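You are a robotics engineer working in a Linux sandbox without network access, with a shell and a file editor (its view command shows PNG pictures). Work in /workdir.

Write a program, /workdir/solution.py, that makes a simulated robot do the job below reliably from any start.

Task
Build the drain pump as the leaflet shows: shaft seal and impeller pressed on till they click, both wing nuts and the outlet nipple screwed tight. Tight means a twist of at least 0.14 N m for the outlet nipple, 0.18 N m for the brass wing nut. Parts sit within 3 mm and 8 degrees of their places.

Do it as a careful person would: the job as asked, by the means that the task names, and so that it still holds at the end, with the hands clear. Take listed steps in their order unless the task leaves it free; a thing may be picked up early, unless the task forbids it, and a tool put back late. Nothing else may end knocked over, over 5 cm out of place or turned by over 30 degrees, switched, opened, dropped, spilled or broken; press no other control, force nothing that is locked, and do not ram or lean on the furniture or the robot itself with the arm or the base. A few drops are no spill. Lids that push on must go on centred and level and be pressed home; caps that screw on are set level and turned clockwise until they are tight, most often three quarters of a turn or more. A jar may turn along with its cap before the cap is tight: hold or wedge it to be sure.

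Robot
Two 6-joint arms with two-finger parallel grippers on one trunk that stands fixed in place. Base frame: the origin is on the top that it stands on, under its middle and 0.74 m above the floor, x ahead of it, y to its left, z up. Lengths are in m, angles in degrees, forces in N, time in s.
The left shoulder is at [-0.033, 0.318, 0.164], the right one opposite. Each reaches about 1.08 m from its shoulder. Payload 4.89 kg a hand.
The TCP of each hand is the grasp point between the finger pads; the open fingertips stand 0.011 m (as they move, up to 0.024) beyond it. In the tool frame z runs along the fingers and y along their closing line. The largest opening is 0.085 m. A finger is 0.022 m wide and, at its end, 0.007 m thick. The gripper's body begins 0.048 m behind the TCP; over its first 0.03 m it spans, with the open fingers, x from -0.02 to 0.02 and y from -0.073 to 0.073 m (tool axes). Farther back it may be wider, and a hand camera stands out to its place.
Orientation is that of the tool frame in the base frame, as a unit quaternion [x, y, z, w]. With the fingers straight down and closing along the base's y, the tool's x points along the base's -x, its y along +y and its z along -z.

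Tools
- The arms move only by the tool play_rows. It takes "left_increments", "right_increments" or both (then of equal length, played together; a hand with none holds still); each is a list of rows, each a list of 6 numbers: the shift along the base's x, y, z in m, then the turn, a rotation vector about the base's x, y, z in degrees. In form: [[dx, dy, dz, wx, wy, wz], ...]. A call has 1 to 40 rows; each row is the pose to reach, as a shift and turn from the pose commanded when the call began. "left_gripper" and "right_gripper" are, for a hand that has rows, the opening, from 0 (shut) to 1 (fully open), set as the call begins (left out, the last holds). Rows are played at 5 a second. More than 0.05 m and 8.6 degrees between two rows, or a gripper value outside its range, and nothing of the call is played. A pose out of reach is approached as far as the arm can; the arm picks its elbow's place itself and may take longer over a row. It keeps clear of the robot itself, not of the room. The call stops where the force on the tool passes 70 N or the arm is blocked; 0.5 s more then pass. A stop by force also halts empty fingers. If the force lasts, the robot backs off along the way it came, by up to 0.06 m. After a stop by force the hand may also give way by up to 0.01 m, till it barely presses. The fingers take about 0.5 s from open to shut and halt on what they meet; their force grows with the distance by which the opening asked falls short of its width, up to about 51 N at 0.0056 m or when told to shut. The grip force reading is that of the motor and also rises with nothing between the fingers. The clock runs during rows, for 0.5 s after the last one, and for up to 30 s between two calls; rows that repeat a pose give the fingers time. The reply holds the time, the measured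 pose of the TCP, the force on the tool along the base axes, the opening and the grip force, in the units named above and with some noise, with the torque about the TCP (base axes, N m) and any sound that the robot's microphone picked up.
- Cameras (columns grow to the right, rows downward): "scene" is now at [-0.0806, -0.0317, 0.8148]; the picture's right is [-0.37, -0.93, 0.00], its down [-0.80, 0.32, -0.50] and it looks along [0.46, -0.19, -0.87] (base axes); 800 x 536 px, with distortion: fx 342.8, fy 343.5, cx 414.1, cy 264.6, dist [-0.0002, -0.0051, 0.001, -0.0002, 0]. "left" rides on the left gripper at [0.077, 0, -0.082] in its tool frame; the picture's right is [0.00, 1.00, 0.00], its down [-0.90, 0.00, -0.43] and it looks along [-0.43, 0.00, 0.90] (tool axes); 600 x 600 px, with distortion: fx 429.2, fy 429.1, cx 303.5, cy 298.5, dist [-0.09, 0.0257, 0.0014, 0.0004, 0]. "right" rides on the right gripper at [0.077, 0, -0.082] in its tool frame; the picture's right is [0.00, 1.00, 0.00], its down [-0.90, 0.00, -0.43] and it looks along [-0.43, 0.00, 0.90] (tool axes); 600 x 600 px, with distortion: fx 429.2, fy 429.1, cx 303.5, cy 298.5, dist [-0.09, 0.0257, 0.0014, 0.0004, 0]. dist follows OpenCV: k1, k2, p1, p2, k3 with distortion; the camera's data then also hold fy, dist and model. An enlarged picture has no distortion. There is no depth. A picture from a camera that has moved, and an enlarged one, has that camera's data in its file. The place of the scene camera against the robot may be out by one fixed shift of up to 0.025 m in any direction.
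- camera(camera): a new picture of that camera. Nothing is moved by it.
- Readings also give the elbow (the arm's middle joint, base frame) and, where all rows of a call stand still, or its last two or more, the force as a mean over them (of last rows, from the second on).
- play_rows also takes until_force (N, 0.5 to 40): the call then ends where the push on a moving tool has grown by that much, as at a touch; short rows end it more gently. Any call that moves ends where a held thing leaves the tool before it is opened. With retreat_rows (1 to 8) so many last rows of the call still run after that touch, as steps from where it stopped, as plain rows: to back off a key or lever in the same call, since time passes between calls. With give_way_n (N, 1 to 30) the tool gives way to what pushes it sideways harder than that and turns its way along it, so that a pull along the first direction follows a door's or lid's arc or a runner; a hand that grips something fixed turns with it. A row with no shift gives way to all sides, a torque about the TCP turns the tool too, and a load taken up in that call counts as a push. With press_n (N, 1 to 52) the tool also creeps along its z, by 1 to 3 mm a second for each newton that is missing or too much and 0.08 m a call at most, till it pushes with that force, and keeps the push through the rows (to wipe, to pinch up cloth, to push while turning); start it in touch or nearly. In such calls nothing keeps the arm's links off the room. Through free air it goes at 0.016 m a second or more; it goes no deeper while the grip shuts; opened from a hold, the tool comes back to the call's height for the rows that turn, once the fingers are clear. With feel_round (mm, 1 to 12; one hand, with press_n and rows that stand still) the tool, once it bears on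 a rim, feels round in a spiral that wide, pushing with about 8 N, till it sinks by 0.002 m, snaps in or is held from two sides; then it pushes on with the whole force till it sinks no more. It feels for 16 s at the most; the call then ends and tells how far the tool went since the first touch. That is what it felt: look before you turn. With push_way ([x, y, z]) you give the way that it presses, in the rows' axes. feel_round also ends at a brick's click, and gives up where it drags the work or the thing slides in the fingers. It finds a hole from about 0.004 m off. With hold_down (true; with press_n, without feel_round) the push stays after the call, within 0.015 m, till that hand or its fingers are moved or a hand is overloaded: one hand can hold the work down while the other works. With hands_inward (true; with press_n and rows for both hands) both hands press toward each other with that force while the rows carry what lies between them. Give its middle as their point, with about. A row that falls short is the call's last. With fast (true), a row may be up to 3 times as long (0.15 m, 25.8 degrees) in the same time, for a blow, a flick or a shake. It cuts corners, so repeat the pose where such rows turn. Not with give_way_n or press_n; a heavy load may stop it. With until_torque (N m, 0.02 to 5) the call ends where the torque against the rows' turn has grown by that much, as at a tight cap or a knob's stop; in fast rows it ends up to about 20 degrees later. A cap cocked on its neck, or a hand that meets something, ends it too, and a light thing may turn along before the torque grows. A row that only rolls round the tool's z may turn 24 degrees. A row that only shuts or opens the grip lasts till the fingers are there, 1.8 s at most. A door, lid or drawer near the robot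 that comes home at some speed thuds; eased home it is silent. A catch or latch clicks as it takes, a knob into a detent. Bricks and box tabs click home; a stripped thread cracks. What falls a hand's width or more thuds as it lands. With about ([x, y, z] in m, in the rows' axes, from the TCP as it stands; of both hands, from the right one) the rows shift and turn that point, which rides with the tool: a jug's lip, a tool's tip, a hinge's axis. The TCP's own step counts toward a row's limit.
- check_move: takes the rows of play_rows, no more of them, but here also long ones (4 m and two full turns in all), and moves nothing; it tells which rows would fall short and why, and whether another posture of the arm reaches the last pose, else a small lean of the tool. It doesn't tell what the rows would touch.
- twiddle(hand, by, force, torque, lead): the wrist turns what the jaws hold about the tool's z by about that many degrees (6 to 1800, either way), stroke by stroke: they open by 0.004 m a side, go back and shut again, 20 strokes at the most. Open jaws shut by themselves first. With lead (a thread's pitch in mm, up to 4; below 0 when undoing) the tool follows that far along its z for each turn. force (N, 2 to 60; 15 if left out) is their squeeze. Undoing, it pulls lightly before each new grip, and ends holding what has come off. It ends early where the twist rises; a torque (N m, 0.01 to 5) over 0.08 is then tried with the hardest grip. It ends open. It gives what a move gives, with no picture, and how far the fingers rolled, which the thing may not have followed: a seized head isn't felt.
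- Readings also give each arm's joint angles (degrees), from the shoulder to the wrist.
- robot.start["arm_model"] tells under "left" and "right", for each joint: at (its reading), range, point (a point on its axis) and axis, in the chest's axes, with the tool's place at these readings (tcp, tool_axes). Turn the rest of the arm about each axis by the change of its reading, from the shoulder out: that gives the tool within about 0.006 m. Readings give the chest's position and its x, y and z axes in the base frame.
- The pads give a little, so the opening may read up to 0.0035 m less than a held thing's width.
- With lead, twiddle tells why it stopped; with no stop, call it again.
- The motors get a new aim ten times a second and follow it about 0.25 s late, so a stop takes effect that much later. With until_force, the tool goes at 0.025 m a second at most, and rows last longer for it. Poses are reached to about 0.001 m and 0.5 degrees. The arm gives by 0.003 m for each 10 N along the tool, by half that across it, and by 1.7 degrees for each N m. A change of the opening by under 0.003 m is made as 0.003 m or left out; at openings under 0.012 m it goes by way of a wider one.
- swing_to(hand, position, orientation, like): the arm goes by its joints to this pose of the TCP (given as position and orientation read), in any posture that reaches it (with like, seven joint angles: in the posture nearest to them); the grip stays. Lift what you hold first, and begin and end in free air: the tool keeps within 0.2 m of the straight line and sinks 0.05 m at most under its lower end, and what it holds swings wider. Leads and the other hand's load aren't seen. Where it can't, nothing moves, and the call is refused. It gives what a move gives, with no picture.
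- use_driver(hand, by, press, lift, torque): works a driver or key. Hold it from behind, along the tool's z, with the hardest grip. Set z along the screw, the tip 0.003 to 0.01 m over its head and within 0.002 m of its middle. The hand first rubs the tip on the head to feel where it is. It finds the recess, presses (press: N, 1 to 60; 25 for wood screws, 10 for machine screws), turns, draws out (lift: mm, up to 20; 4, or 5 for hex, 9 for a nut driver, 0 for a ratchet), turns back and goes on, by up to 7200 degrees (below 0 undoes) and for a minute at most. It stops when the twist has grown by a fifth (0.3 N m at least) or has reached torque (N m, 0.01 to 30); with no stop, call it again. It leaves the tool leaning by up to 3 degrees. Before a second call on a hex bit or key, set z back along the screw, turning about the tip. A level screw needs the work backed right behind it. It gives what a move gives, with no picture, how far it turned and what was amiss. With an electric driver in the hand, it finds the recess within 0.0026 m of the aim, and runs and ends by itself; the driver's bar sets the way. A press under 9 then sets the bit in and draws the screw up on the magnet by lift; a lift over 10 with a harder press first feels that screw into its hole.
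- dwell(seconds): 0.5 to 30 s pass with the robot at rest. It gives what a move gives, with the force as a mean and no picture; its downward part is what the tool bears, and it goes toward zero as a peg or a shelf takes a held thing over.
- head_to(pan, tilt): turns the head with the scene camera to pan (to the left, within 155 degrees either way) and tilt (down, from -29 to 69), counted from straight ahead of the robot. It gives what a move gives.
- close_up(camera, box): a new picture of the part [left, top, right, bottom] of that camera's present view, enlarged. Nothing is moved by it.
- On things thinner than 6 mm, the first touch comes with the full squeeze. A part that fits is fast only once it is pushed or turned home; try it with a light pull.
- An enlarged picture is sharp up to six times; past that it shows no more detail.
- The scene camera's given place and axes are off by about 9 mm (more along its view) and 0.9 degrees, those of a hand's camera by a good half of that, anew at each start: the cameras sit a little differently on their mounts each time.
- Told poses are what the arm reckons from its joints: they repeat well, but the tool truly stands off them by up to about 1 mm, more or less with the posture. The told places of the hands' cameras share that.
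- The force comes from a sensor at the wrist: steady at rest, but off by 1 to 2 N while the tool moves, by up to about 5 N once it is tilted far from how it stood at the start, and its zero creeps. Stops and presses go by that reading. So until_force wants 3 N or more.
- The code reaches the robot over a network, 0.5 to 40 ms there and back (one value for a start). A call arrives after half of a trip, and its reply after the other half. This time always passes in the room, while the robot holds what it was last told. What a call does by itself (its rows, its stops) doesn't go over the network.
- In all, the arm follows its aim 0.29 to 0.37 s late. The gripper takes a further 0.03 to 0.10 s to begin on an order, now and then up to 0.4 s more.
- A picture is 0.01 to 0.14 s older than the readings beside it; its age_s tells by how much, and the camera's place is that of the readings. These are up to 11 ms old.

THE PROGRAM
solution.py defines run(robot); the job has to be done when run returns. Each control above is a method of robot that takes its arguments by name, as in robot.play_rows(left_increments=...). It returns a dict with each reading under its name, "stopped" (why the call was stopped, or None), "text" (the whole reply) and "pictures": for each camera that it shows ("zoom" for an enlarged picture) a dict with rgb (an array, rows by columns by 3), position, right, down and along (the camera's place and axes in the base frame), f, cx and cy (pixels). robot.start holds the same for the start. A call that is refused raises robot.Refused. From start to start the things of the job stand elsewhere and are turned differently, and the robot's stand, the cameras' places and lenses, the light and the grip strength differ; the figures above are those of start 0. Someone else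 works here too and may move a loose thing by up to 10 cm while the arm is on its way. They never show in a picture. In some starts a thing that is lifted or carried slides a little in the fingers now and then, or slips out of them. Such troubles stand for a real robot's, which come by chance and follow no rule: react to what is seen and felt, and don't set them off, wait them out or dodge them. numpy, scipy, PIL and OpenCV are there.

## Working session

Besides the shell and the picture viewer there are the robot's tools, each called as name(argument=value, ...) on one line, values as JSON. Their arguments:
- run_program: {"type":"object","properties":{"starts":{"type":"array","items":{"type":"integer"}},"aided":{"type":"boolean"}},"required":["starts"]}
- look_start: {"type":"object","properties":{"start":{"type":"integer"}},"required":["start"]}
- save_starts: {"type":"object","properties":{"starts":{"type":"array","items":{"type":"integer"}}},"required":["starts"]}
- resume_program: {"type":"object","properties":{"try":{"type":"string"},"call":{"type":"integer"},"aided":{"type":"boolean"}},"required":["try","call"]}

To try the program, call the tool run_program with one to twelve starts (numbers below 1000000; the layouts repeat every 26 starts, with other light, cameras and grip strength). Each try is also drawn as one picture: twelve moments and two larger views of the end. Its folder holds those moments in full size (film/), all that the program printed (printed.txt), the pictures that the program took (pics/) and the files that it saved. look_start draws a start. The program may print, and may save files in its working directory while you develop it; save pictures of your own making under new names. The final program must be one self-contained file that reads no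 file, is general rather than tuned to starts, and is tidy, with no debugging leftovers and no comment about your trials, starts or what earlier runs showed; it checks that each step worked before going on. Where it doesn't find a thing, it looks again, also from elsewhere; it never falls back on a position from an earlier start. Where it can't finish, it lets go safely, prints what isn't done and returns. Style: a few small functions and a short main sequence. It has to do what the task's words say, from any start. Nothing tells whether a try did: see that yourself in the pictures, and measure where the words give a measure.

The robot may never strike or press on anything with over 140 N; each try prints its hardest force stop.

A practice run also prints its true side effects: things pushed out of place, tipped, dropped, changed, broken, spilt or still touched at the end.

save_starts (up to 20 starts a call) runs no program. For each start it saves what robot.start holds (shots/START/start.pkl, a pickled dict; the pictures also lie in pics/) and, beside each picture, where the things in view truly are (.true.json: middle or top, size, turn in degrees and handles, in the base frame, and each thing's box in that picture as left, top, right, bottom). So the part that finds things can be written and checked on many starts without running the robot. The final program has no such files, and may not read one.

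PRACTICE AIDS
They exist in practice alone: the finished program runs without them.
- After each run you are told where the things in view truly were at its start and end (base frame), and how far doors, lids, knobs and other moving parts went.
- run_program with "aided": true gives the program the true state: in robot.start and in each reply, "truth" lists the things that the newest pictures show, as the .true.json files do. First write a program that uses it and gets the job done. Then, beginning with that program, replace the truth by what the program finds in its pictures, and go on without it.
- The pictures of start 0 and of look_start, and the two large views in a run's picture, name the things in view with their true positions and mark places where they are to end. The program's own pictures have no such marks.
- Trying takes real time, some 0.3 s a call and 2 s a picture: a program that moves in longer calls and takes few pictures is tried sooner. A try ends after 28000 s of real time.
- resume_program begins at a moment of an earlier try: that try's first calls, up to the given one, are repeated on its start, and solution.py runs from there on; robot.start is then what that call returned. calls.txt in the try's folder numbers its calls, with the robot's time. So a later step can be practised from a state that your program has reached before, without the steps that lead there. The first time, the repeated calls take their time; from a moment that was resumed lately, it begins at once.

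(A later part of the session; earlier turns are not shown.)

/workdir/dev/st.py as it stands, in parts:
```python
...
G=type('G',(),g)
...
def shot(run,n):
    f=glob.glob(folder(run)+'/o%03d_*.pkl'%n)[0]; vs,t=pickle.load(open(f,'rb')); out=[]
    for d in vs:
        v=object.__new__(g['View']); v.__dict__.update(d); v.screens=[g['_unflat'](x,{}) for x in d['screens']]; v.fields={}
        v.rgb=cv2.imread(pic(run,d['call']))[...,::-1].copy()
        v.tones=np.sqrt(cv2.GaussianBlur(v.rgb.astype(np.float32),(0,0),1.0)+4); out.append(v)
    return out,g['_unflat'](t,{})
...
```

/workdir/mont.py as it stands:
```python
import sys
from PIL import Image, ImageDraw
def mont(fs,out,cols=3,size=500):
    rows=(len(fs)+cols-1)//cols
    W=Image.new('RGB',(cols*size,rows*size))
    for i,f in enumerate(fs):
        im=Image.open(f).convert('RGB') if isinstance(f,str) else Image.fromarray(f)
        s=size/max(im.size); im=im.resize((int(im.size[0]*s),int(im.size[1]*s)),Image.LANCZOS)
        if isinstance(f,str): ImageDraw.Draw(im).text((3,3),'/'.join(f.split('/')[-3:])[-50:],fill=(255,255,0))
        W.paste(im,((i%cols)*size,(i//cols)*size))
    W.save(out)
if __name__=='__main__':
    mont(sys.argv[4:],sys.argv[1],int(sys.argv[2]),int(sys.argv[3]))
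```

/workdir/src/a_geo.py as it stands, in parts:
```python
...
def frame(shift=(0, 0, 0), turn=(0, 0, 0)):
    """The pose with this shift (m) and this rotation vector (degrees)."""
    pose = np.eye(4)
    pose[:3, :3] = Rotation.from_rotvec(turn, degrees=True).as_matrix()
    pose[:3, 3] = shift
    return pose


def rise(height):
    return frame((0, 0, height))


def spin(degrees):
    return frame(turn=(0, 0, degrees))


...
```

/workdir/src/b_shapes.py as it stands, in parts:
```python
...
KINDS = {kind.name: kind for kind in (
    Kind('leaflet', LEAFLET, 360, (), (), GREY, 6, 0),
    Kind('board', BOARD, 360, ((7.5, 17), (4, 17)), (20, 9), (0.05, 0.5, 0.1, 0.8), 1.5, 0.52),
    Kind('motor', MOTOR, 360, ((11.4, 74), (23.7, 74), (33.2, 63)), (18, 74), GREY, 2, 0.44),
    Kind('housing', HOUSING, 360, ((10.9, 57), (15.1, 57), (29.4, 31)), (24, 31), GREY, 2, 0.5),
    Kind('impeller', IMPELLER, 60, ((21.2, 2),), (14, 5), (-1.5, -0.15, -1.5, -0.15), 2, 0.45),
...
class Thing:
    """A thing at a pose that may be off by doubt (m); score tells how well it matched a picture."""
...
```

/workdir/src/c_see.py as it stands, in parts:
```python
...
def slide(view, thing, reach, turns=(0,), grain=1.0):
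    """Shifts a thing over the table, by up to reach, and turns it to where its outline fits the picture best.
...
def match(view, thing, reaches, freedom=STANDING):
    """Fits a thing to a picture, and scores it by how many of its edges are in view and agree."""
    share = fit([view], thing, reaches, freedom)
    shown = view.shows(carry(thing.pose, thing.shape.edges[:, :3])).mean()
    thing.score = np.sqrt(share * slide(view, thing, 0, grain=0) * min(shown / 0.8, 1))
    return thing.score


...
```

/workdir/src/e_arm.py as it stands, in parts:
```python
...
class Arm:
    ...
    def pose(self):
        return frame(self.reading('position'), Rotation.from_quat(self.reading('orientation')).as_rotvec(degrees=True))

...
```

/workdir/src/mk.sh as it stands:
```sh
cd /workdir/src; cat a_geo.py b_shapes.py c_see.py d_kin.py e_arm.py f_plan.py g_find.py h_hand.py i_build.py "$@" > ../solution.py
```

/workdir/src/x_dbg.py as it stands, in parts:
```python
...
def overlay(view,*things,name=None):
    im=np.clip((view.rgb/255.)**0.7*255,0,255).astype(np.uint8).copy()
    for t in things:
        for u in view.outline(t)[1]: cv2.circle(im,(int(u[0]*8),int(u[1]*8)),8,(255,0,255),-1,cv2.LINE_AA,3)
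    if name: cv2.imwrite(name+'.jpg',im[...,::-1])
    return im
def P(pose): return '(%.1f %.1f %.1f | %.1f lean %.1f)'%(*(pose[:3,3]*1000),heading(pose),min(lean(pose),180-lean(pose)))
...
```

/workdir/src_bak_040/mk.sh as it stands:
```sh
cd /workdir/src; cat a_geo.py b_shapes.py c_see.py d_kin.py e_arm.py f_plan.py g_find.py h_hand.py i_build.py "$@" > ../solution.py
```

View /workdir/runs/042_start71/film.png

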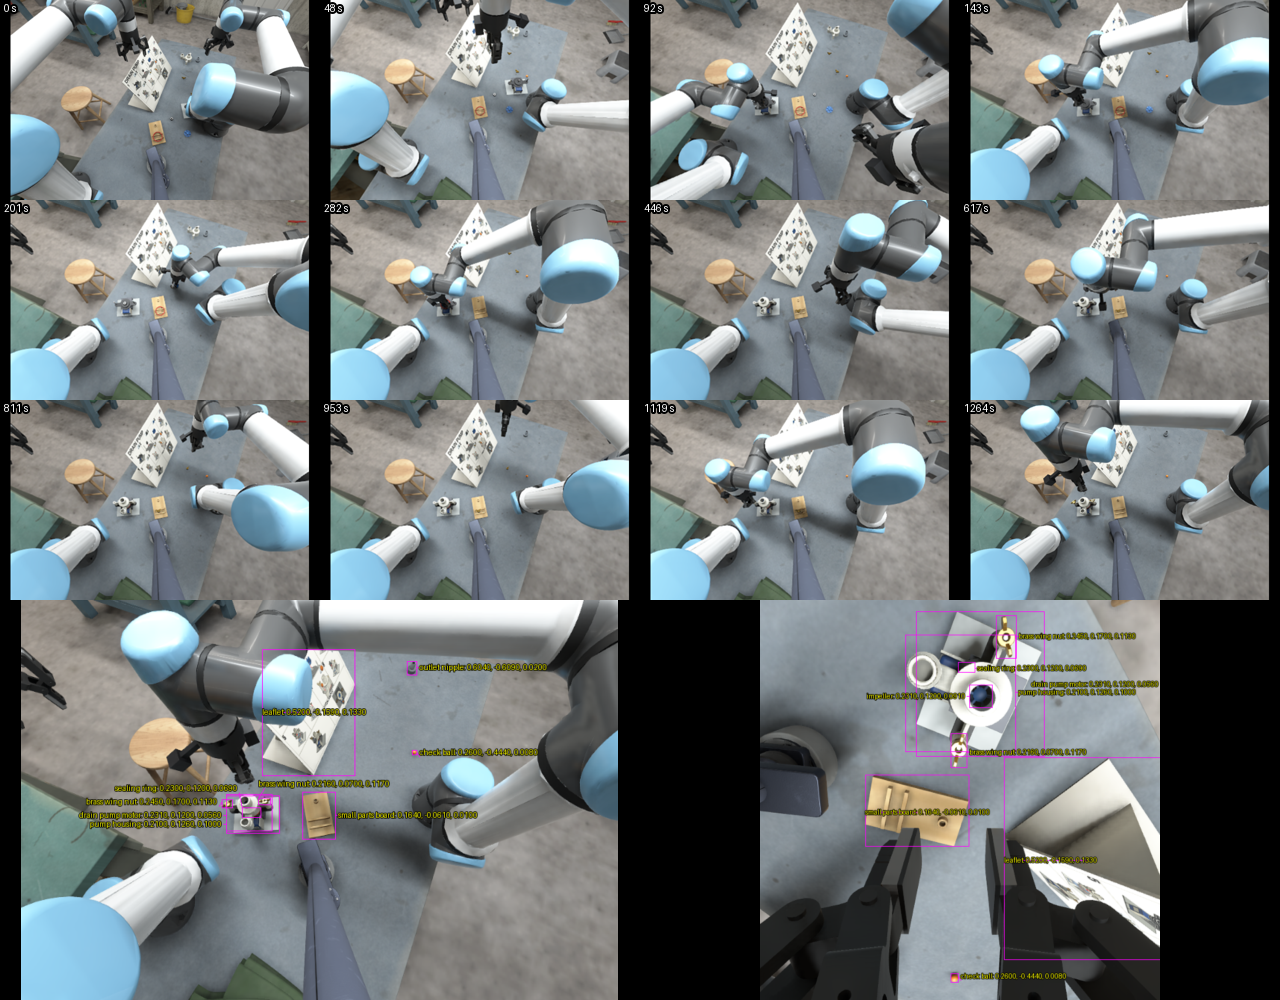

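```bash
cd /workdir && cat > src/z.py <<'E'
RESUME=('040_start66',11)
SCENES=[('nut',('table',0,0,40,30),44),('nipple',('table',0,0,30,0),64),('nipple',('table',3,0,50,0),62),('nut',('table',2,0,25,30),60),('nut',('pump',52,35,30,0),0),('nut',('pump',-50,-38,30,80),0)]
E
cat dev/stage.py >> src/z.py; sh src/mk.sh x_dbg.py y.py z.py
```

```text
(no output)
```

resume_program(try="040_start66", call=238)

```text
start 66: the program ran to its end; ended at 594 s after 175 calls; force stops 0; side effects: none; picture: runs/043_start66/film.png
truly, at the start (base frame, m): drain pump motor middle [0.379, -0.487, 0.056], turned -21.0 degrees; sealing ring middle [0.087, -0.075, 0.022], turned -63.0 degrees; pump housing middle [0.706, -0.511, 0.029], turned 172.0 degrees; shaft seal middle [0.23, -0.141, 0.006], turned 83.0 degrees; impeller middle [0.278, -0.351, 0.007], turned 1.0 degrees; brass wing nut middle [0.336, -0.316, 0.009], turned 177.0 degrees; brass wing nut middle [0.433, -0.71, 0.009], turned 122.0 degrees; outlet nipple middle [0.544, -0.532, 0.02], turned 144.0 degrees; leaflet middle [0.491, -0.151, 0.133], turned -44.0 degrees
truly, at the end (base frame, m): drain pump motor middle [0.377, -0.486, 0.056], turned -21.0 degrees; sealing ring middle [0.377, -0.486, 0.069], turned 59.0 degrees; pump housing middle [0.369, -0.506, 0.1], turned -21.0 degrees; check ball middle [0.131, -0.274, 0.008], turned -134.0 degrees; brass wing nut middle [0.328, -0.467, 0.113], turned -112.0 degrees; small parts board middle [0.101, -0.102, 0.01], turned -63.0 degrees; leaflet middle [0.491, -0.151, 0.133], turned -44.0 degrees
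END t=594 pics=107 cpu=78 ['nut UNFOUND', 'nipple UNFOUND']
```

```bash
cd /workdir && grep -v "^  r:\|^  l:" runs/043_start66/log.txt | cut -c1-190 | head -120
```

```text
STEP 11 stage call 238 t=0 cpu=0
SCENE nut ('table', 0, 0, 40, 30) 44 call 238 t=0
   track nut True (432.8 -709.1 0.0 | 122.4 lean 0.0) share 0.87 o001_nut
   track nut True (432.9 -709.2 0.0 | 122.3 lean 0.0) share 0.84 o002_nut
   holds nut True (433.2 -709.6 25.4 | 122.2 lean 0.0) share 0.88 o003_held hold (0.4 -0.1 25.7 | -0.2 lean 0.1)
DROP at (439.8 -690.2 40.2 | 122.2 lean 44.3)
  SLIP      #251 t=373 (454.8 -680.4 58.5 | 121.9 lean 44.2) w=27.5 g=0 F=[-0.3  0.4  0.6] T=[-0.01 -0.08  0.05]  
   seen motor (376.1 -484.6 0.0 | -21.4 lean 0.0) doubt 0.012 score 0.83
   seen nipple (543.4 -531.4 0.0 | 0.0 lean 0.0) doubt 0.012 score 0.77
   seen nut (411.6 -706.7 0.0 | 60.4 lean 0.0) doubt 0.012 score 0.47
   track nut False (411.5 -707.2 0.0 | 62.1 lean 0.0) share 0.26 o004_nut
TROUBLE the nut was not where it had been seen ['_again', 'fetch', 'take', 'look_over', 'inspect']
   seen motor (376.9 -485.2 0.0 | -21.3 lean 0.0) doubt 0.012 score 0.79
   seen nipple (543.7 -531.8 0.0 | -0.0 lean 0.0) doubt 0.012 score 0.80
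   lumps nut call 265: [[416, -706, 8], [335, -474, 127]]
   tumbled nut at [ 416. -706.    8.] (419.7 -709.2 0.6 | -86.7 lean 88.7) share 0.82 o005_tum
   track nut False (416.7 -708.0 0.0 | -89.2 lean 0.0) share 0.31 o006_nut
   tumbled nut at [ 335. -474.  127.] (327.7 -465.8 101.7 | 67.8 lean 0.9) share 0.81 o007_tum
   track nut True (327.8 -466.5 102.6 | 68.2 lean 1.6) share 0.80 o008_nut
   lumps nut call 270: [[417, -707, 8]]
   tumbled nut at [ 417. -707.    8.] (420.6 -705.0 7.2 | -88.2 lean 89.8) share 0.75 o009_tum
   track nut True (420.7 -705.0 7.3 | -88.2 lean 89.8) share 0.67 o010_nut
   seen nut (420.7 -705.0 7.3 | -88.2 lean 89.8) doubt 0.012 score 0.75
   track nut True (419.9 -705.7 7.7 | -88.2 lean 88.1) share 0.69 o011_nut
   track nut True (420.0 -705.8 7.6 | -88.9 lean 88.7) share 0.65 o012_nut
TROUBLE the fingers missed the nut ['_again', 'fetch', 'make_handy', 'relocate', 'take']
   track nut False (444.2 -696.0 0.0 | -60.6 lean 0.0) share 0.39 o013_nut
TROUBLE the nut was not where it had been seen ['_again', 'fetch', 'make_handy', 'relocate', 'take', 'look_over', 'inspect']
   lumps nut call 290: [[447, -698, 8]]
   tumbled nut at [ 447. -698.    8.] (447.9 -699.6 -0.4 | -69.2 lean 26.1) share 0.46 o014_tum
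   seen motor (377.1 -486.2 0.0 | -21.3 lean 0.0) doubt 0.012 score 0.79
   seen nipple (544.6 -532.6 0.0 | -0.0 lean 0.0) doubt 0.012 score 0.75
   lumps nut call 294: [[448, -698, 7], [333, -478, 127]]
   tumbled nut at [ 448. -698.    7.] (443.0 -698.2 -0.2 | -61.8 lean 56.3) share 0.53 o015_tum
   tumbled nut at [ 333. -478.  127.] (330.8 -473.9 113.1 | 62.8 lean 6.8) share 0.57 o016_tum
   lumps nut call 299: [[446, -694, 8]]
   tumbled nut at [ 446. -694.    8.] (445.8 -691.1 -1.5 | 129.5 lean 26.8) share 0.40 o017_tum
   seen motor (378.9 -485.9 0.0 | -21.4 lean 0.0) doubt 0.025 score 0.74
   lumps nut call 303: []
   seen motor (376.9 -486.7 0.0 | -21.3 lean 0.0) doubt 0.012 score 0.83
   seen ball (130.5 -273.4 0.0 | 0.0 lean 0.0) doubt 0.012 score 0.97
   lumps nut call 307: [[326, -455, 127]]
   tumbled nut at [ 326. -455.  127.] (326.9 -462.0 111.3 | 62.7 lean 5.9) share 0.60 o018_tum
   lumps nut call 311: []
   seen nipple (542.6 -531.9 0.0 | 0.0 lean 0.0) doubt 0.012 score 0.81
   lumps nut call 314: []
   seen ball (129.8 -272.8 0.0 | -0.0 lean 0.0) doubt 0.012 score 0.97
   lumps nut call 317: []
TROUBLE found no nut ['_again', 'fetch', 'make_handy']
SCENE nipple ('table', 0, 0, 30, 0) 64 call 317 t=483
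   track nipple True (543.1 -531.7 0.0 | -0.0 lean 0.0) share 0.73 o019_nipple
   track nipple True (543.1 -531.7 0.0 | -0.0 lean 0.0) share 0.63 o020_nipple
   holds nipple True (543.3 -532.1 24.9 | 0.3 lean 0.0) share 0.89 o021_held hold (-0.3 -0.0 41.7 | -180.0 lean 0.5)
DROP at (559.7 -540.1 29.6 | -119.1 lean 63.5)
  SLIP      #330 t=506 (541.2 -572.5 48.4 | 60.7 lean 64.1) w=32.4 g=0 F=[0.3 2.4 0.4] T=[-0.19  0.03 -0.12]  
   seen motor (376.5 -484.9 0.0 | -21.4 lean 0.0) doubt 0.012 score 0.77
   lumps nipple call 338: [[521, -502, 16], [612, -585, 16], [642, -600, 16], [493, -673, 16], [418, -558, 21], [547, -717, 16], [446, -677, 16], [455, -700, 16], [622, -358, 16], [338, -544
   tumbled nipple at [ 521. -502.   16.] (513.7 -504.1 -2.2 | -135.0 lean 25.0) share 0.00 o022_tum
   tumbled nipple at [ 612. -585.   16.] (639.6 -592.6 -12.6 | -91.2 lean 27.4) share 0.25 o023_tum
   tumbled nipple at [ 642. -600.   16.] (648.2 -603.9 17.0 | -119.8 lean 83.1) share 0.34 o024_tum
   tumbled nipple at [ 493. -673.   16.] (505.6 -664.1 -2.4 | -119.5 lean 25.5) share 0.04 o025_tum
   tumbled nipple at [ 418. -558.   21.] (391.0 -535.0 20.5 | 56.9 lean 88.0) share 0.24 o026_tum
   tumbled nipple at [ 547. -717.   16.] (528.2 -709.2 17.0 | 90.0 lean 88.7) share 0.03 o027_tum
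   lumps nipple call 347: [[613, -587, 16], [644, -601, 16], [498, -672, 16], [553, -716, 16], [798, -605, 16], [661, -768, 16], [646, -792, 16], [917, -552, 16]]
   tumbled nipple at [ 613. -587.   16.] (630.2 -576.7 1.5 | -59.8 lean 22.7) share 0.16 o028_tum
   tumbled nipple at [ 644. -601.   16.] (642.1 -592.3 -4.2 | -15.2 lean 22.7) share 0.29 o029_tum
   tumbled nipple at [ 498. -672.   16.] (472.1 -650.7 5.9 | 59.5 lean 60.7) share 0.05 o030_tum
   tumbled nipple at [ 553. -716.   16.] (542.6 -713.5 -2.2 | 150.3 lean 24.1) share 0.04 o031_tum
   tumbled nipple at [ 798. -605.   16.] (793.0 -607.8 6.7 | 48.4 lean 61.8) share 0.31 o032_tum
   tumbled nipple at [ 661. -768.   16.] (634.6 -765.2 6.7 | 41.4 lean 61.8) share 0.30 o033_tum
   lumps nipple call 356: [[623, -583, 16], [461, -464, 21], [439, -483, 21], [577, -364, 16], [815, -464, 16]]
   tumbled nipple at [ 623. -583.   16.] (631.4 -602.8 -2.2 | 151.0 lean 24.2) share 0.24 o034_tum
   tumbled nipple at [ 461. -464.   21.] (439.1 -493.6 22.8 | 158.4 lean 85.4) share 0.40 o035_tum
   tumbled nipple at [ 439. -483.   21.] (435.7 -492.2 22.5 | 158.4 lean 85.5) share 0.43 o036_tum
   tumbled nipple at [ 577. -364.   16.] (599.1 -333.6 13.4 | -43.7 lean 84.6) share 0.33 o037_tum
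   tumbled nipple at [ 815. -464.   16.] (813.3 -471.3 -2.0 | -75.0 lean 25.0) share 0.00 o038_tum
   seen motor (377.8 -484.8 0.0 | -21.6 lean 0.0) doubt 0.012 score 0.78
   lumps nipple call 364: [[523, -516, 16], [605, -599, 16], [417, -560, 18], [490, -682, 16], [440, -699, 16], [340, -563, 16], [323, -507, 21], [464, -824, 16], [412, -510, 77], [391, -850
   tumbled nipple at [ 523. -516.   16.] (515.7 -488.9 5.9 | -15.0 lean 60.1) share 0.01 o039_tum
   tumbled nipple at [ 605. -599.   16.] (630.7 -584.6 5.6 | -45.3 lean 58.2) share 0.23 o040_tum
   tumbled nipple at [ 417. -560.   18.] (426.2 -555.1 17.5 | -111.4 lean 82.4) share 0.35 o041_tum
   tumbled nipple at [ 490. -682.   16.] (466.4 -706.3 4.5 | 125.3 lean 64.4) share 0.07 o042_tum
   tumbled nipple at [ 440. -699.   16.] (447.6 -692.0 -5.3 | -14.9 lean 22.4) share 0.28 o043_tum
   tumbled nipple at [ 340. -563.   16.] (339.2 -542.8 5.1 | 44.9 lean 59.8) share 0.21 o044_tum
   seen motor (376.7 -486.3 0.0 | -21.4 lean 0.0) doubt 0.012 score 0.82
   lumps nipple call 373: [[452, -466, 21], [430, -521, 21], [418, -556, 21], [572, -362, 16], [337, -421, 21], [300, -509, 21], [308, -391, 16], [419, -464, 66], [381, -539, 72], [361, -440
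   tumbled nipple at [ 452. -466.   21.] (458.9 -481.3 18.6 | -111.6 lean 84.7) share 0.34 o045_tum
   tumbled nipple at [ 430. -521.   21.] (427.1 -510.0 -7.5 | -45.8 lean 30.6) share 0.25 o046_tum
   tumbled nipple at [ 418. -556.   21.] (411.7 -539.0 23.4 | 68.2 lean 79.8) share 0.38 o047_tum
   tumbled nipple at [ 572. -362.   16.] (554.3 -332.1 17.8 | 39.6 lean 86.4) share 0.32 o048_tum
   tumbled nipple at [ 337. -421.   21.] (348.5 -415.1 19.7 | -21.5 lean 83.9) share 0.34 o049_tum
   tumbled nipple at [ 300. -509.   21.] (314.0 -482.3 10.0 | -16.2 lean 63.7) share 0.12 o050_tum
   lumps nipple call 382: [[638, -621, 16], [492, -681, 16], [442, -684, 16], [456, -710, 16], [672, -778, 16], [642, -802, 16], [464, -823, 16], [385, -850, 16], [663, -887, 16], [397, -868
   tumbled nipple at [ 638. -621.   16.] (639.3 -595.0 5.0 | -27.1 lean 56.1) share 0.30 o051_tum
   tumbled nipple at [ 492. -681.   16.] (461.4 -683.3 15.2 | 63.5 lean 86.8) share 0.09 o052_tum
   tumbled nipple at [ 442. -684.   16.] (457.8 -686.1 -1.3 | -17.4 lean 27.2) share 0.28 o053_tum
   tumbled nipple at [ 456. -710.   16.] (450.5 -690.6 -6.5 | -43.4 lean 24.1) share 0.26 o054_tum
   tumbled nipple at [ 672. -778.   16.] (648.2 -755.5 5.6 | 44.8 lean 64.4) share 0.29 o055_tum
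   tumbled nipple at [ 642. -802.   16.] (623.1 -779.6 6.9 | 44.9 lean 64.4) share 0.29 o056_tum
   lumps nipple call 391: [[403, -548, 21], [309, -572, 16], [191, -539, 16], [227, -704, 16], [362, -221, 16], [160, -600, 16], [319, -187, 16], [121, -461, 16], [96, -516, 16], [58, -502, 
   tumbled nipple at [ 403. -548.   21.] (386.8 -537.5 18.4 | 58.2 lean 86.4) share 0.35 o057_tum
   tumbled nipple at [ 309. -572.   16.] (306.4 -549.7 6.9 | 43.8 lean 61.1) share 0.06 o058_tum
   tumbled nipple at [ 191. -539.   16.] (177.4 -538.7 16.8 | 123.4 lean 89.8) share 0.13 o059_tum
   tumbled nipple at [ 227. -704.   16.] (224.2 -731.9 6.9 | 138.2 lean 63.5) share 0.33 o060_tum
   tumbled nipple at [ 362. -221.   16.] (354.4 -220.5 -2.5 | 122.2 lean 28.9) share 0.42 o061_tum
   tumbled nipple at [ 160. -600.   16.] (158.7 -623.9 5.5 | 134.9 lean 63.7) share 0.24 o062_tum
   seen board (119.2 -137.2 0.0 | -63.4 lean 0.0) doubt 0.012 score 0.79
   seen ball (129.7 -274.3 0.0 | -0.0 lean 0.0) doubt 0.012 score 0.97
   lumps nipple call 401: [[331, -409, 16], [297, -502, 18], [302, -375, 16], [135, -266, 16], [15, -335, 16], [166, -144, 25], [105, -174, 25], [140, -47, 16], [108, -28, 16], [88, -5, 16]]
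   tumbled nipple at [ 331. -409.   16.] (361.3 -439.8 6.8 | -120.9 lean 86.8) share 0.25 o063_tum
   tumbled nipple at [ 297. -502.   18.] (330.6 -507.8 16.0 | -110.0 lean 87.2) share 0.28 o064_tum
   tumbled nipple at [ 302. -375.   16.] (308.2 -408.3 10.0 | 169.6 lean 60.2) share 0.13 o065_tum
   tumbled nipple at [ 135. -266.   16.] (126.9 -277.4 -5.5 | 123.2 lean 24.4) share 0.23 o066_tum
   tumbled nipple at [  15. -335.   16.] (-10.2 -324.3 15.4 | 46.9 lean 87.1) share 0.18 o067_tum
   tumbled nipple at [ 166. -144.   25.] (144.5 -114.8 24.7 | 26.6 lean 85.9) share 0.34 o068_tum
TROUBLE found no nipple ['_again', 'fetch', 'make_handy']
```

```bash
cd /workdir && grep -A4 "o012_nut" runs/043_start66/log.txt | cut -c1-260; cd runs/043_start66 && python3 ../../mont.py ../../v/m.jpg 4 380 o005*jpg o006*jpg o010*jpg o011*jpg o012*jpg o013*jpg o014*jpg o015*jpg o016*jpg o023*jpg o024*jpg o034*jpg
```

```text
   track nut True (420.0 -705.8 7.6 | -88.9 lean 88.7) share 0.65 o012_nut
  r:reach_rou #277 t=418 (410.9 -706.2 28.6 | -178.7 lean 0.3) w=46.4 g=0 F=[0.3 0.  0.3] T=[0.   0.05 0.01]  
  r:reach_rou #278 t=419 (411.1 -706.1 25.7 | -178.7 lean 0.3) w=46.4 g=0 F=[ 0.2 -0.1  0.1] T=[-0.01  0.03  0.  ]  
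TROUBLE the fingers missed the nut ['_again', 'fetch', 'make_handy', 'relocate', 'take']
  r:free_hand #281 t=427 (410.8 -705.7 197.1 | -178.7 lean 0.2) w=45.5 g=0 F=[ 0.5 -0.1 -0.5] T=[0.   0.09 0.  ]  
```

View /workdir/v/m.jpg

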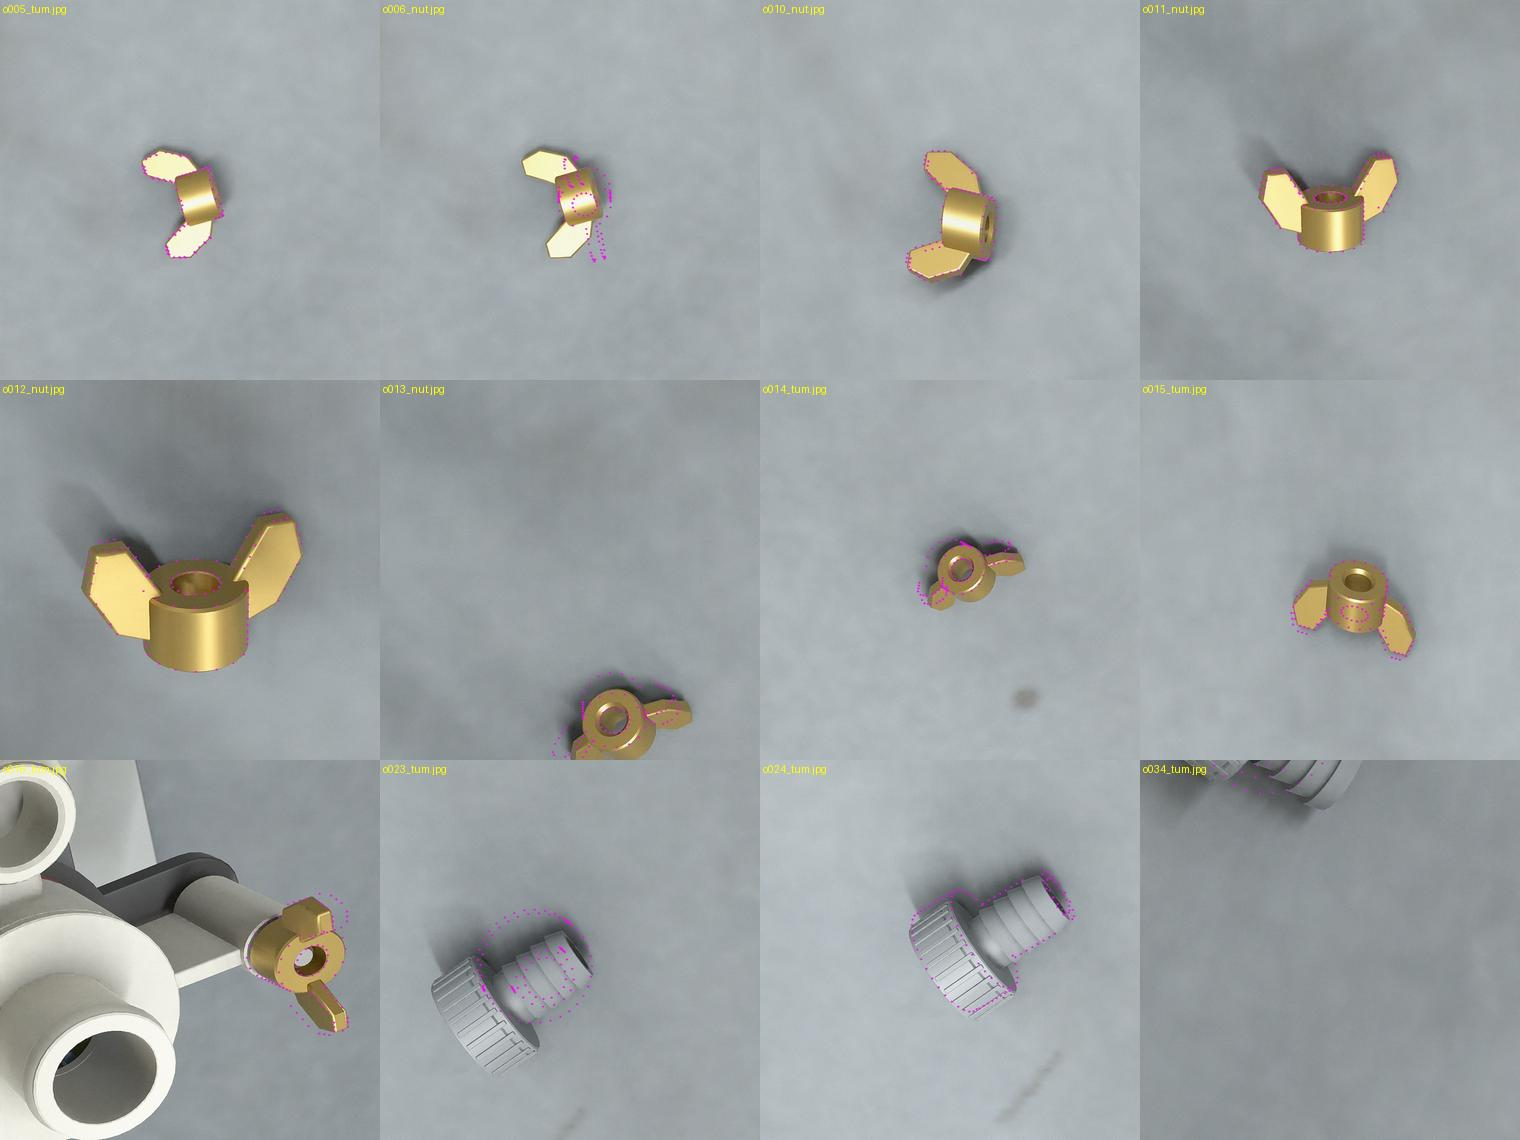

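```bash
cd /workdir && cat src/c_see.py
```

```text
# ---------------------------------------------------------------- measuring in pictures

def fingertips(width):
    """How far the fingertips stand beyond the TCP at this opening."""
    return min(np.sqrt(0.0571 ** 2 - (width / 2 - 0.005) ** 2) - 0.032, 0.024)


def shaded(balls, points, eye):
    """Which points have one of the balls between them and the eye."""
    rays, centres = points - eye, balls[:, :3] - eye
    lengths, onto = dot(rays, rays)[:, None], rays @ centres.T
    part = np.clip(onto / lengths, 0.1, 1)
    return (dot(centres, centres) - 2 * part * onto + part ** 2 * lengths < balls[:, 3] ** 2).any(1)


class View:
    """An undistorted picture; mount is the small error of its camera's told place (a row)."""

    def __init__(self, picture, mount, balls=np.zeros((0, 4)), tool=None, width=0.0):
        self.rgb, self.f = picture['rgb'], picture['f']
        self.centre = np.array([picture['cx'], picture['cy']])
        axes = np.transpose([picture['right'], picture['down'], picture['along']])
        self.told = frame(picture['position'], Rotation.from_matrix(axes).as_rotvec(degrees=True))
        self.mount, self.balls, self.tool, self.width, self.screens = mount, balls, tool, width, []
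        self.fields = {}
        self.tones = np.sqrt(cv2.GaussianBlur(self.rgb.astype(np.float32), (0, 0), 1.0) + 4)

    @property
    def camera(self):
        return self.told @ frame(self.mount[:3], self.mount[3:])

    def project(self, points):
        local = carry(inv(self.camera), points)
        return self.f * local[..., :2] / np.maximum(local[..., 2:], MM) + self.centre

    def shows(self, points):
        """Which points lie in the picture and not behind the robot or one of the screening things."""
        pixels, eye = self.project(points), self.camera[:3, 3]
        inside = ((pixels > 4) & (pixels < np.array(self.rgb.shape[1::-1]) - 5)).all(1)
        inside &= ~shaded(self.balls, points, eye)
        for thing in self.screens:
            inside &= ~hidden(thing.shape.solids, carry(inv(thing.pose), points), carry(inv(thing.pose), eye))
        if self.tool is None:
            return inside
        gap, tip = self.width / 2 / MM - 1, fingertips(self.width) / MM + 2
        fingers = [block(-x, x, *sorted((s * gap, s * (gap + thick))), -80, tip - back)
                   for x, thick, back in ((13, 11, 0), (15, 22, 22), (21, 45, 40)) for s in SIDES]
        to_tool = inv(self.tool)
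        return inside & ~hidden(np.array(fingers) * MM, carry(to_tool, points), (to_tool @ self.camera)[:3, 3])

    def colours(self, points):
        return cv2.remap(self.tones, self.project(points).astype(np.float32), None, cv2.INTER_LINEAR,
                         borderMode=cv2.BORDER_REPLICATE)

    def directions(self, blur):
        if blur not in self.fields:
            self.fields[blur] = directions(self.tones, blur)
        return self.fields[blur]

    def outline(self, thing):
        """A thing's visible edge points: in its own frame, as pixels, and their normals in the picture."""
        points, tangents = thing.shape.outline((inv(thing.pose) @ self.camera)[:3, 3])
        shown = self.shows(carry(thing.pose, points))
        points, tangents = points[shown], tangents[shown]
        pixels = self.project(carry(thing.pose, points))
        along = self.project(carry(thing.pose, points + 0.1 * MM * tangents)) - pixels
        return points, pixels, along[:, ::-1] * (1, -1) / (norm(along, axis=1, keepdims=True) + 1e-9)

    def edges_near(self, pixels, normals, reach):
        """For each pixel, how far along its normal the likeliest edge lies, and how strong that is."""
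        steps = np.linspace(-reach, reach, 41)
        step, profile = steps[1] - steps[0], 0
        for aside in (-2, 0, 2):
            at = (pixels + aside * normals[:, ::-1] * (1, -1))[:, None] + steps[:, None] * normals[:, None]
            profile += cv2.remap(self.tones, at.astype(np.float32), None, cv2.INTER_CUBIC,
                                 borderMode=cv2.BORDER_REPLICATE) / 3
        slope = norm(gaussian_filter1d(profile, max(0.7, 0.7 / step), axis=1, order=1, mode='nearest'), axis=2) / step
        peaks = (slope[:, 1:-1] >= slope[:, :-2]) & (slope[:, 1:-1] > slope[:, 2:])
        best = (peaks * np.sqrt(slope[:, 1:-1]) * np.exp(-(steps[1:-1] / reach) ** 2)).argmax(1)
        rows = np.arange(len(best))
        a, b, c = (slope[rows, best + k] for k in range(3))
        between = np.clip(0.5 * (a - c) / np.minimum(a - 2 * b + c, -1e-9), -1, 1)
        return steps[best + 1] + step * between, b * peaks[rows, best]


def edge_equations(view, thing, reach):
    """How far (m) the picture's edges lie from the model's, and how that changes with its pose and the mount."""
    points, pixels, normals = view.outline(thing)
    if len(points) < 8:
        return np.zeros(0), np.zeros((0, 12)), np.zeros(0), 1.0
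    camera, world = view.camera, carry(thing.pose, points)
    local = carry(inv(camera), world)
    pixel = local[:, 2].mean() / view.f
    offsets, strength = view.edges_near(pixels, normals, max(reach / pixel, 2.5))
    across = np.c_[normals, -dot(normals, local[:, :2]) / local[:, 2]] * (local[:, 2].mean() / local[:, 2:])
    in_base = across @ camera[:3, :3].T
    slopes = np.c_[in_base, np.radians(np.cross(world - thing.pose[:3, 3], in_base)),
                   -across, -np.radians(np.cross(local, across))]
    return offsets * pixel, slopes, np.clip(strength / 0.4, 0, 1) * (strength > 0.08), pixel


FIXED, STANDING = (0,) * 6, (0.02, 0.02, 0, 0, 0, 20)
RAISED, LEANING = (0.02, 0.02, 0.02, 0, 0, 20), (0.02, 0.02, 0.02, 20, 20, 20)
FINE = (2, 1.5, 1, 0.7, 0.5, 0.4)


def fit(views, thing, reaches, freedom=STANDING, mount_freedom=FIXED, axes=np.eye(3)):
    """Moves a thing (and the views' mount) till its edges match the pictures; gives the share that do.

    freedom is how far it is likely to be off, in shifts and turns along the axes."""
    spread = block_diag(axes * freedom[:3], axes * freedom[3:], np.diag(mount_freedom))
    moved = np.zeros(12)
    for reach in np.array(reaches) * MM:
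        equations = [edge_equations(view, thing, reach) for view in views]
        gaps, slopes, weights = (np.concatenate(part) for part in list(zip(*equations))[:3])
        if len(gaps) == 0:
            return 0.0
        scale = max(reach / 3, 0.8 * max(e[3] for e in equations))
        slopes, step = slopes @ spread, np.zeros(12)
        for _ in range(10):
            trust = (weights / (1 + ((gaps - slopes @ step) / scale) ** 2)) ** 2 / (3 * scale) ** 2
            step = np.linalg.solve(slopes.T * trust @ slopes + np.eye(12), slopes.T * trust @ gaps - moved)
        moved += step
        thing.pose = displaced(thing.pose, (spread @ step)[:6])
        views[0].mount += (spread @ step)[6:]
        hits = weights * (abs(gaps - slopes @ step) < 1.5 * scale)
    by_view = np.split(hits, np.cumsum([len(e[0]) for e in equations]))
    return np.prod([part.mean() ** (len(part) / len(hits)) for part in by_view if len(part)])


def directions(tones, blur):
    """The edge direction at each pixel as a doubled angle, of length up to 1."""
    tones = cv2.GaussianBlur(tones, (0, 0), blur)
    slope = cv2.Sobel(tones, cv2.CV_32F, 1, 0) + 1j * cv2.Sobel(tones, cv2.CV_32F, 0, 1)
    return (slope ** 2).sum(2) / ((abs(slope) ** 2).sum(2) + 4 / blur ** 2)


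def slide(view, thing, reach, turns=(0,), grain=1.0):
    """Shifts a thing over the table, by up to reach, and turns it to where its outline fits the picture best.

    grain is the blur (mm) at which they are compared."""
    pixel = norm(thing.middle - view.camera[:3, 3]) / view.f
    blur = max(round(grain * MM / pixel), 1.5)
    field, start, best, step = view.directions(blur), thing.pose, 0.0, 1.25 * blur * pixel
    grid = np.arange(-int(reach / step), int(reach / step) + 1) * step
    shifts = np.array(list(itertools.product(grid, grid, [0])))
    moves = view.project(thing.middle + shifts) - view.project(thing.middle)
    for turn in turns:
        trial = thing.at(start @ spin(turn))
        _, pixels, normals = view.outline(trial)
        if len(pixels) < 12:
            continue
        at = np.clip(pixels[::2] + moves[:, None] + 0.5, 0, np.array(field.shape[::-1]) - 1).astype(int)
        scores = (field[at[..., 1], at[..., 0]] @ (normals[::2] @ (1, -1j)) ** 2).real / at.shape[1]
        if scores.max() > best:
            best, thing.pose = scores.max(), frame(shifts[scores.argmax()]) @ trial.pose
    return best


def circle_map(view, kind, ground):
    """How well the circles round a kind's axis match the picture, for each place on a grid of the table."""
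    score = 0
    for radius, height in kind.circles:
        field = directions(view.colours(ground + UP * (height * MM + kind.floor)), 0.9)
        span = np.arange(-int(radius / kind.grain) - 1, int(radius / kind.grain) + 2)
        offset = span + 1j * span[:, None]
        weight = np.maximum(1 - abs(abs(offset) - radius / kind.grain), 0)
        kernel = weight / weight.sum() * np.exp(2j * np.angle(offset))
        score += cv2.filter2D(field.real, -1, kernel.real) + cv2.filter2D(field.imag, -1, kernel.imag)
    return score / len(kind.circles)


def print_map(view, light, pose, ground):
    """How well the leaflet's print matches the picture, for each place on a grid in the axes of a pose."""
    match = power = 0
    for row, pattern in enumerate(PRINT - PRINT.mean()):
        pixels = view.project(carry(pose, ground + np.array(on_panel(7, 15 * row + 7)) * MM))
        seen = cv2.remap(light, pixels.astype(np.float32), None, cv2.INTER_LINEAR)
        match += cv2.filter2D(seen, -1, pattern[None])
        power += cv2.filter2D(seen ** 2, -1, 1 + 0 * pattern[None])
    return match / np.sqrt(PRINT.size * PRINT.var() * (power + 0.3 * PRINT.size))


def leaflet_in(view, guess=None):
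    """The leaflet where its print matches a picture best, anywhere or near a guess; None if it doesn't."""
    start, reach, turns = (guess.pose, 6, range(-8, 9, 2)) if guess else (frame(), 45, range(0, 360, 5))
    grain = 0.015 * view.f / norm(start[:3, 3] + 0.13 * UP - view.camera[:3, 3])
    light = view.tones.min(2)
    light = np.clip(cv2.GaussianBlur(light, (0, 0), 0.3 * grain) - cv2.GaussianBlur(light, (0, 0), 2 * grain), -2, 2)
    ground = np.dstack(np.meshgrid(np.arange(-reach - 14, reach + 15), np.arange(-reach, reach + 1), [0])) * 0.015
    scores = np.array([print_map(view, light, start @ spin(turn), ground)[:, 14:-14] for turn in turns])
    turn, *place = np.unravel_index(scores.argmax(), scores.shape)
    leaflet = Thing(KINDS['leaflet'], start @ spin(turns[turn]) @ frame(ground[:, 14:][tuple(place)]), score=scores.max())
    return leaflet if leaflet.score > 0.22 and fit([view], leaflet, (10, 8, 6, 4, 4), (0.02, 0.02, 0, 0, 0, 5)) > 0.3 else None


def of_tint(kind, tones):
    tints, (low, high) = -2 * np.diff(np.log(tones)), np.reshape(kind.tint, (2, 2)).T
    return ((low < tints) & (tints < high)).all(-1)


def tinted(view, thing):
    """Whether the picture has the thing's colour at its place."""
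    radius, height = thing.kind.skin
    spots = np.array([rim(8, 0)[:, :3] * part * radius / 8 + height * UP for part in (0.8, 1, 1.2)]) * MM
    return of_tint(thing.kind, view.colours(carry(thing.pose, spots))).mean() > (0.7 if thing.kind.tint is GREY else 0.25)


def match(view, thing, reaches, freedom=STANDING):
    """Fits a thing to a picture, and scores it by how many of its edges are in view and agree."""
    share = fit([view], thing, reaches, freedom)
    shown = view.shows(carry(thing.pose, thing.shape.edges[:, :3])).mean()
    thing.score = np.sqrt(share * slide(view, thing, 0, grain=0) * min(shown / 0.8, 1))
    return thing.score


def matches(view, thing, reach, turns=None):
    """Fits a thing that stands within reach, at any turn if none are given; tells whether it is there."""
    kind = thing.kind
    if turns is None:
        turns = np.arange(0, kind.period or 1, min(np.degrees(4 * kind.grain * MM / thing.shape.radius), 10))
    slide(view, thing, reach, turns, kind.grain)
    return match(view, thing, np.array([2, 1.4, 1, 1]) * kind.grain) > kind.needs and tinted(view, thing)


def sightings(view, kind, area, plausible):
    """The things of a kind that a picture shows standing at plausible places in an area of the table (two corners)."""
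    ground = np.dstack(np.meshgrid(*(np.arange(low, high, kind.grain * MM) for low, high in np.transpose(area)), [0]))
    scores = circle_map(view, kind, ground)
    peaks = (scores == cv2.dilate(scores, np.ones((9, 9)))) & (scores > 0.3)
    things = [Thing(kind, frame(place + UP * kind.floor)) for place in ground[peaks][np.argsort(-scores[peaks])[:150]]]
    things = itertools.compress(things, view.shows(np.reshape([thing.middle for thing in things], (-1, 3))))
    things = itertools.islice((thing for thing in things if tinted(view, thing) and plausible(thing)), 2 + 2 * kind.count)
    return sorted((thing for thing in things if matches(view, thing, 2 * kind.grain * MM)), key=lambda thing: -thing.score)


def lumps(view, kind):
    """The lines of sight along which edges of a kind's colour run in all directions, as round a small thing."""
    size = 0.6 * kind.shape.radius * view.f / view.camera[2, 3]
    field = view.directions(1.5) * cv2.dilate(of_tint(kind, view.tones).astype(np.uint8), np.ones((5, 5)))
    strength, across, slanted = (cv2.GaussianBlur(part, (0, 0), size) for part in (abs(field), field.real, field.imag))
    scores = strength - np.hypot(across, slanted)
    peaks = np.argwhere((scores == cv2.dilate(scores, np.ones((int(2 * size),) * 2))) & (scores > 0.15))[:, ::-1]
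    return np.c_[(peaks - view.centre) / view.f, np.ones(len(peaks))] @ view.camera[:3, :3].T


def tumbled(view, kind, point):
    """The thing of a kind that fits a picture best near a point, whether standing, leaning or lying."""
    tilts = (25, 60, 90) if kind.name in TIPPED_GRIPS else (25,)
    rests = [frame()] + [spin(turn) @ frame(turn=(tilt, 0, 0)) for tilt in tilts for turn in range(0, 360, 15)]
    trials = [Thing(kind, frame(point) @ rest @ rise(-kind.shape.height / 2)) for rest in rests]
    trials.sort(key=lambda trial: -slide(view, trial, 0.004 + 0.5 * kind.shape.radius, range(0, kind.period or 1, 20)))
    return max(trials[:8], key=lambda trial: match(view, trial, (3, 2) + FINE, LEANING))
```

```bash
cd /workdir && sed -n '279,281p' runs/043_start66/calls.txt | cut -c1-200; cat > /tmp/t4.py <<'E'
import sys,time; sys.path.insert(0,'/workdir/dev')
from st import *
R='043_start66'
vs,t=shot(R,12); print(t.pose, 'roll',np.degrees(np.arcsin(t.pose[2,0])))
for n,pt in ((14,(447,-698,8)),(15,(448,-698,7)),(17,(446,-694,8))):
    vs,t=shot(R,n); v=vs[-1]; kind=G.KINDS['nut']; p=np.array(pt)*.001
    for tilt in (90,126,180):
        trials=[G.Thing(kind,G.frame(p)@G.spin(turn)@G.frame(turn=(tilt,0,0))@G.rise(-kind.shape.height/2)) for turn in range(0,360,15)]
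        trials.sort(key=lambda trial:-G.slide(v,trial,.004+.5*kind.shape.radius,range(0,180,20)))
        b=max(trials[:4],key=lambda trial:G.match(v,trial,(3,2)+G.FINE,G.LEANING)); print(n,tilt,G.P(b.pose),round(b.score,2),b.bottom)
vs,t=shot(R,24); v=vs[-1]; kind=G.KINDS['nipple']
for tilt in (80,90,100,110):
  for pt in ((642,-600,16),(635,-596,16)):
    p=np.array(pt)*.001
    trials=[G.Thing(kind,G.frame(p)@G.spin(turn)@G.frame(turn=(tilt,0,0))@G.rise(-kind.shape.height/2)) for turn in range(0,360,15)]
    trials.sort(key=lambda trial:-G.slide(v,trial,.004+.5*kind.shape.radius))
    b=max(trials[:4],key=lambda trial:G.match(v,trial,(3,2)+G.FINE,G.LEANING)); print(tilt,G.P(b.pose),round(b.score,2),b.bottom)
    G.overlay(v,b,name='/workdir/v/n%d_%d'%(tilt,pt[0]))
E
python3 /tmp/t4.py; python3 mont.py v/m.jpg 4 380 v/n80_*jpg v/n90_*jpg v/n100_*jpg v/n110_*jpg
```

```text
279 421.2 s play_rows
280 423.2 s play_rows
281 427.1 s play_rows
[[ 0.017 -0.031 -0.999  0.42 ]
 [-0.926  0.377 -0.028 -0.706]
 [ 0.377  0.926 -0.022  0.008]
 [ 0.     0.     0.     1.   ]] roll 22.174655382650514
14 90 (444.6 -699.0 2.8 | -174.2 lean 88.0) 0.44 [ 0.45  -0.684 -0.011]
14 126 (442.2 -696.7 13.4 | 119.5 lean 52.0) 0.77 [ 0.46  -0.702  0.001]
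14 180 (444.7 -696.3 9.4 | -133.6 lean 4.5) 0.37 [ 0.436 -0.706 -0.009]
15 90 (454.1 -689.5 13.1 | 128.9 lean 86.7) 0.36 [ 0.447 -0.702 -0.002]
15 126 (443.1 -697.8 5.2 | 120.6 lean 54.1) 0.76 [ 0.448 -0.679 -0.007]
15 180 (438.7 -700.3 14.2 | 84.8 lean 1.5) 0.32 [ 0.441 -0.688 -0.004]
17 90 (442.0 -690.9 4.0 | -138.8 lean 89.7) 0.38 [ 0.456 -0.697 -0.01 ]
17 126 (443.0 -696.1 12.6 | -60.4 lean 52.0) 0.78 [ 0.448 -0.678  0.   ]
17 180 (453.6 -701.8 16.3 | 160.9 lean 1.3) 0.36 [ 0.441 -0.698 -0.002]
80 (653.7 -603.4 2.6 | -118.0 lean 77.6) 0.25 [ 0.65  -0.602 -0.014]
80 (647.5 -604.7 9.6 | -120.6 lean 75.2) 0.23 [ 0.643 -0.603 -0.007]
90 (647.4 -604.3 18.3 | -120.8 lean 82.6) 0.35 [ 0.637 -0.599 -0.   ]
90 (647.8 -606.0 14.0 | -119.1 lean 86.4) 0.32 [ 0.636 -0.601 -0.004]
100 (655.6 -602.3 11.6 | -119.4 lean 72.4) 0.51 [ 0.648 -0.599 -0.009]
100 (642.1 -609.2 20.7 | -136.1 lean 80.3) 0.34 [ 0.634 -0.602  0.002]
110 (651.5 -603.9 19.6 | -121.4 lean 67.3) 0.56 [ 0.623 -0.586 -0.003]
110 (651.5 -603.9 19.6 | -121.4 lean 67.3) 0.56 [ 0.623 -0.586 -0.003]
```

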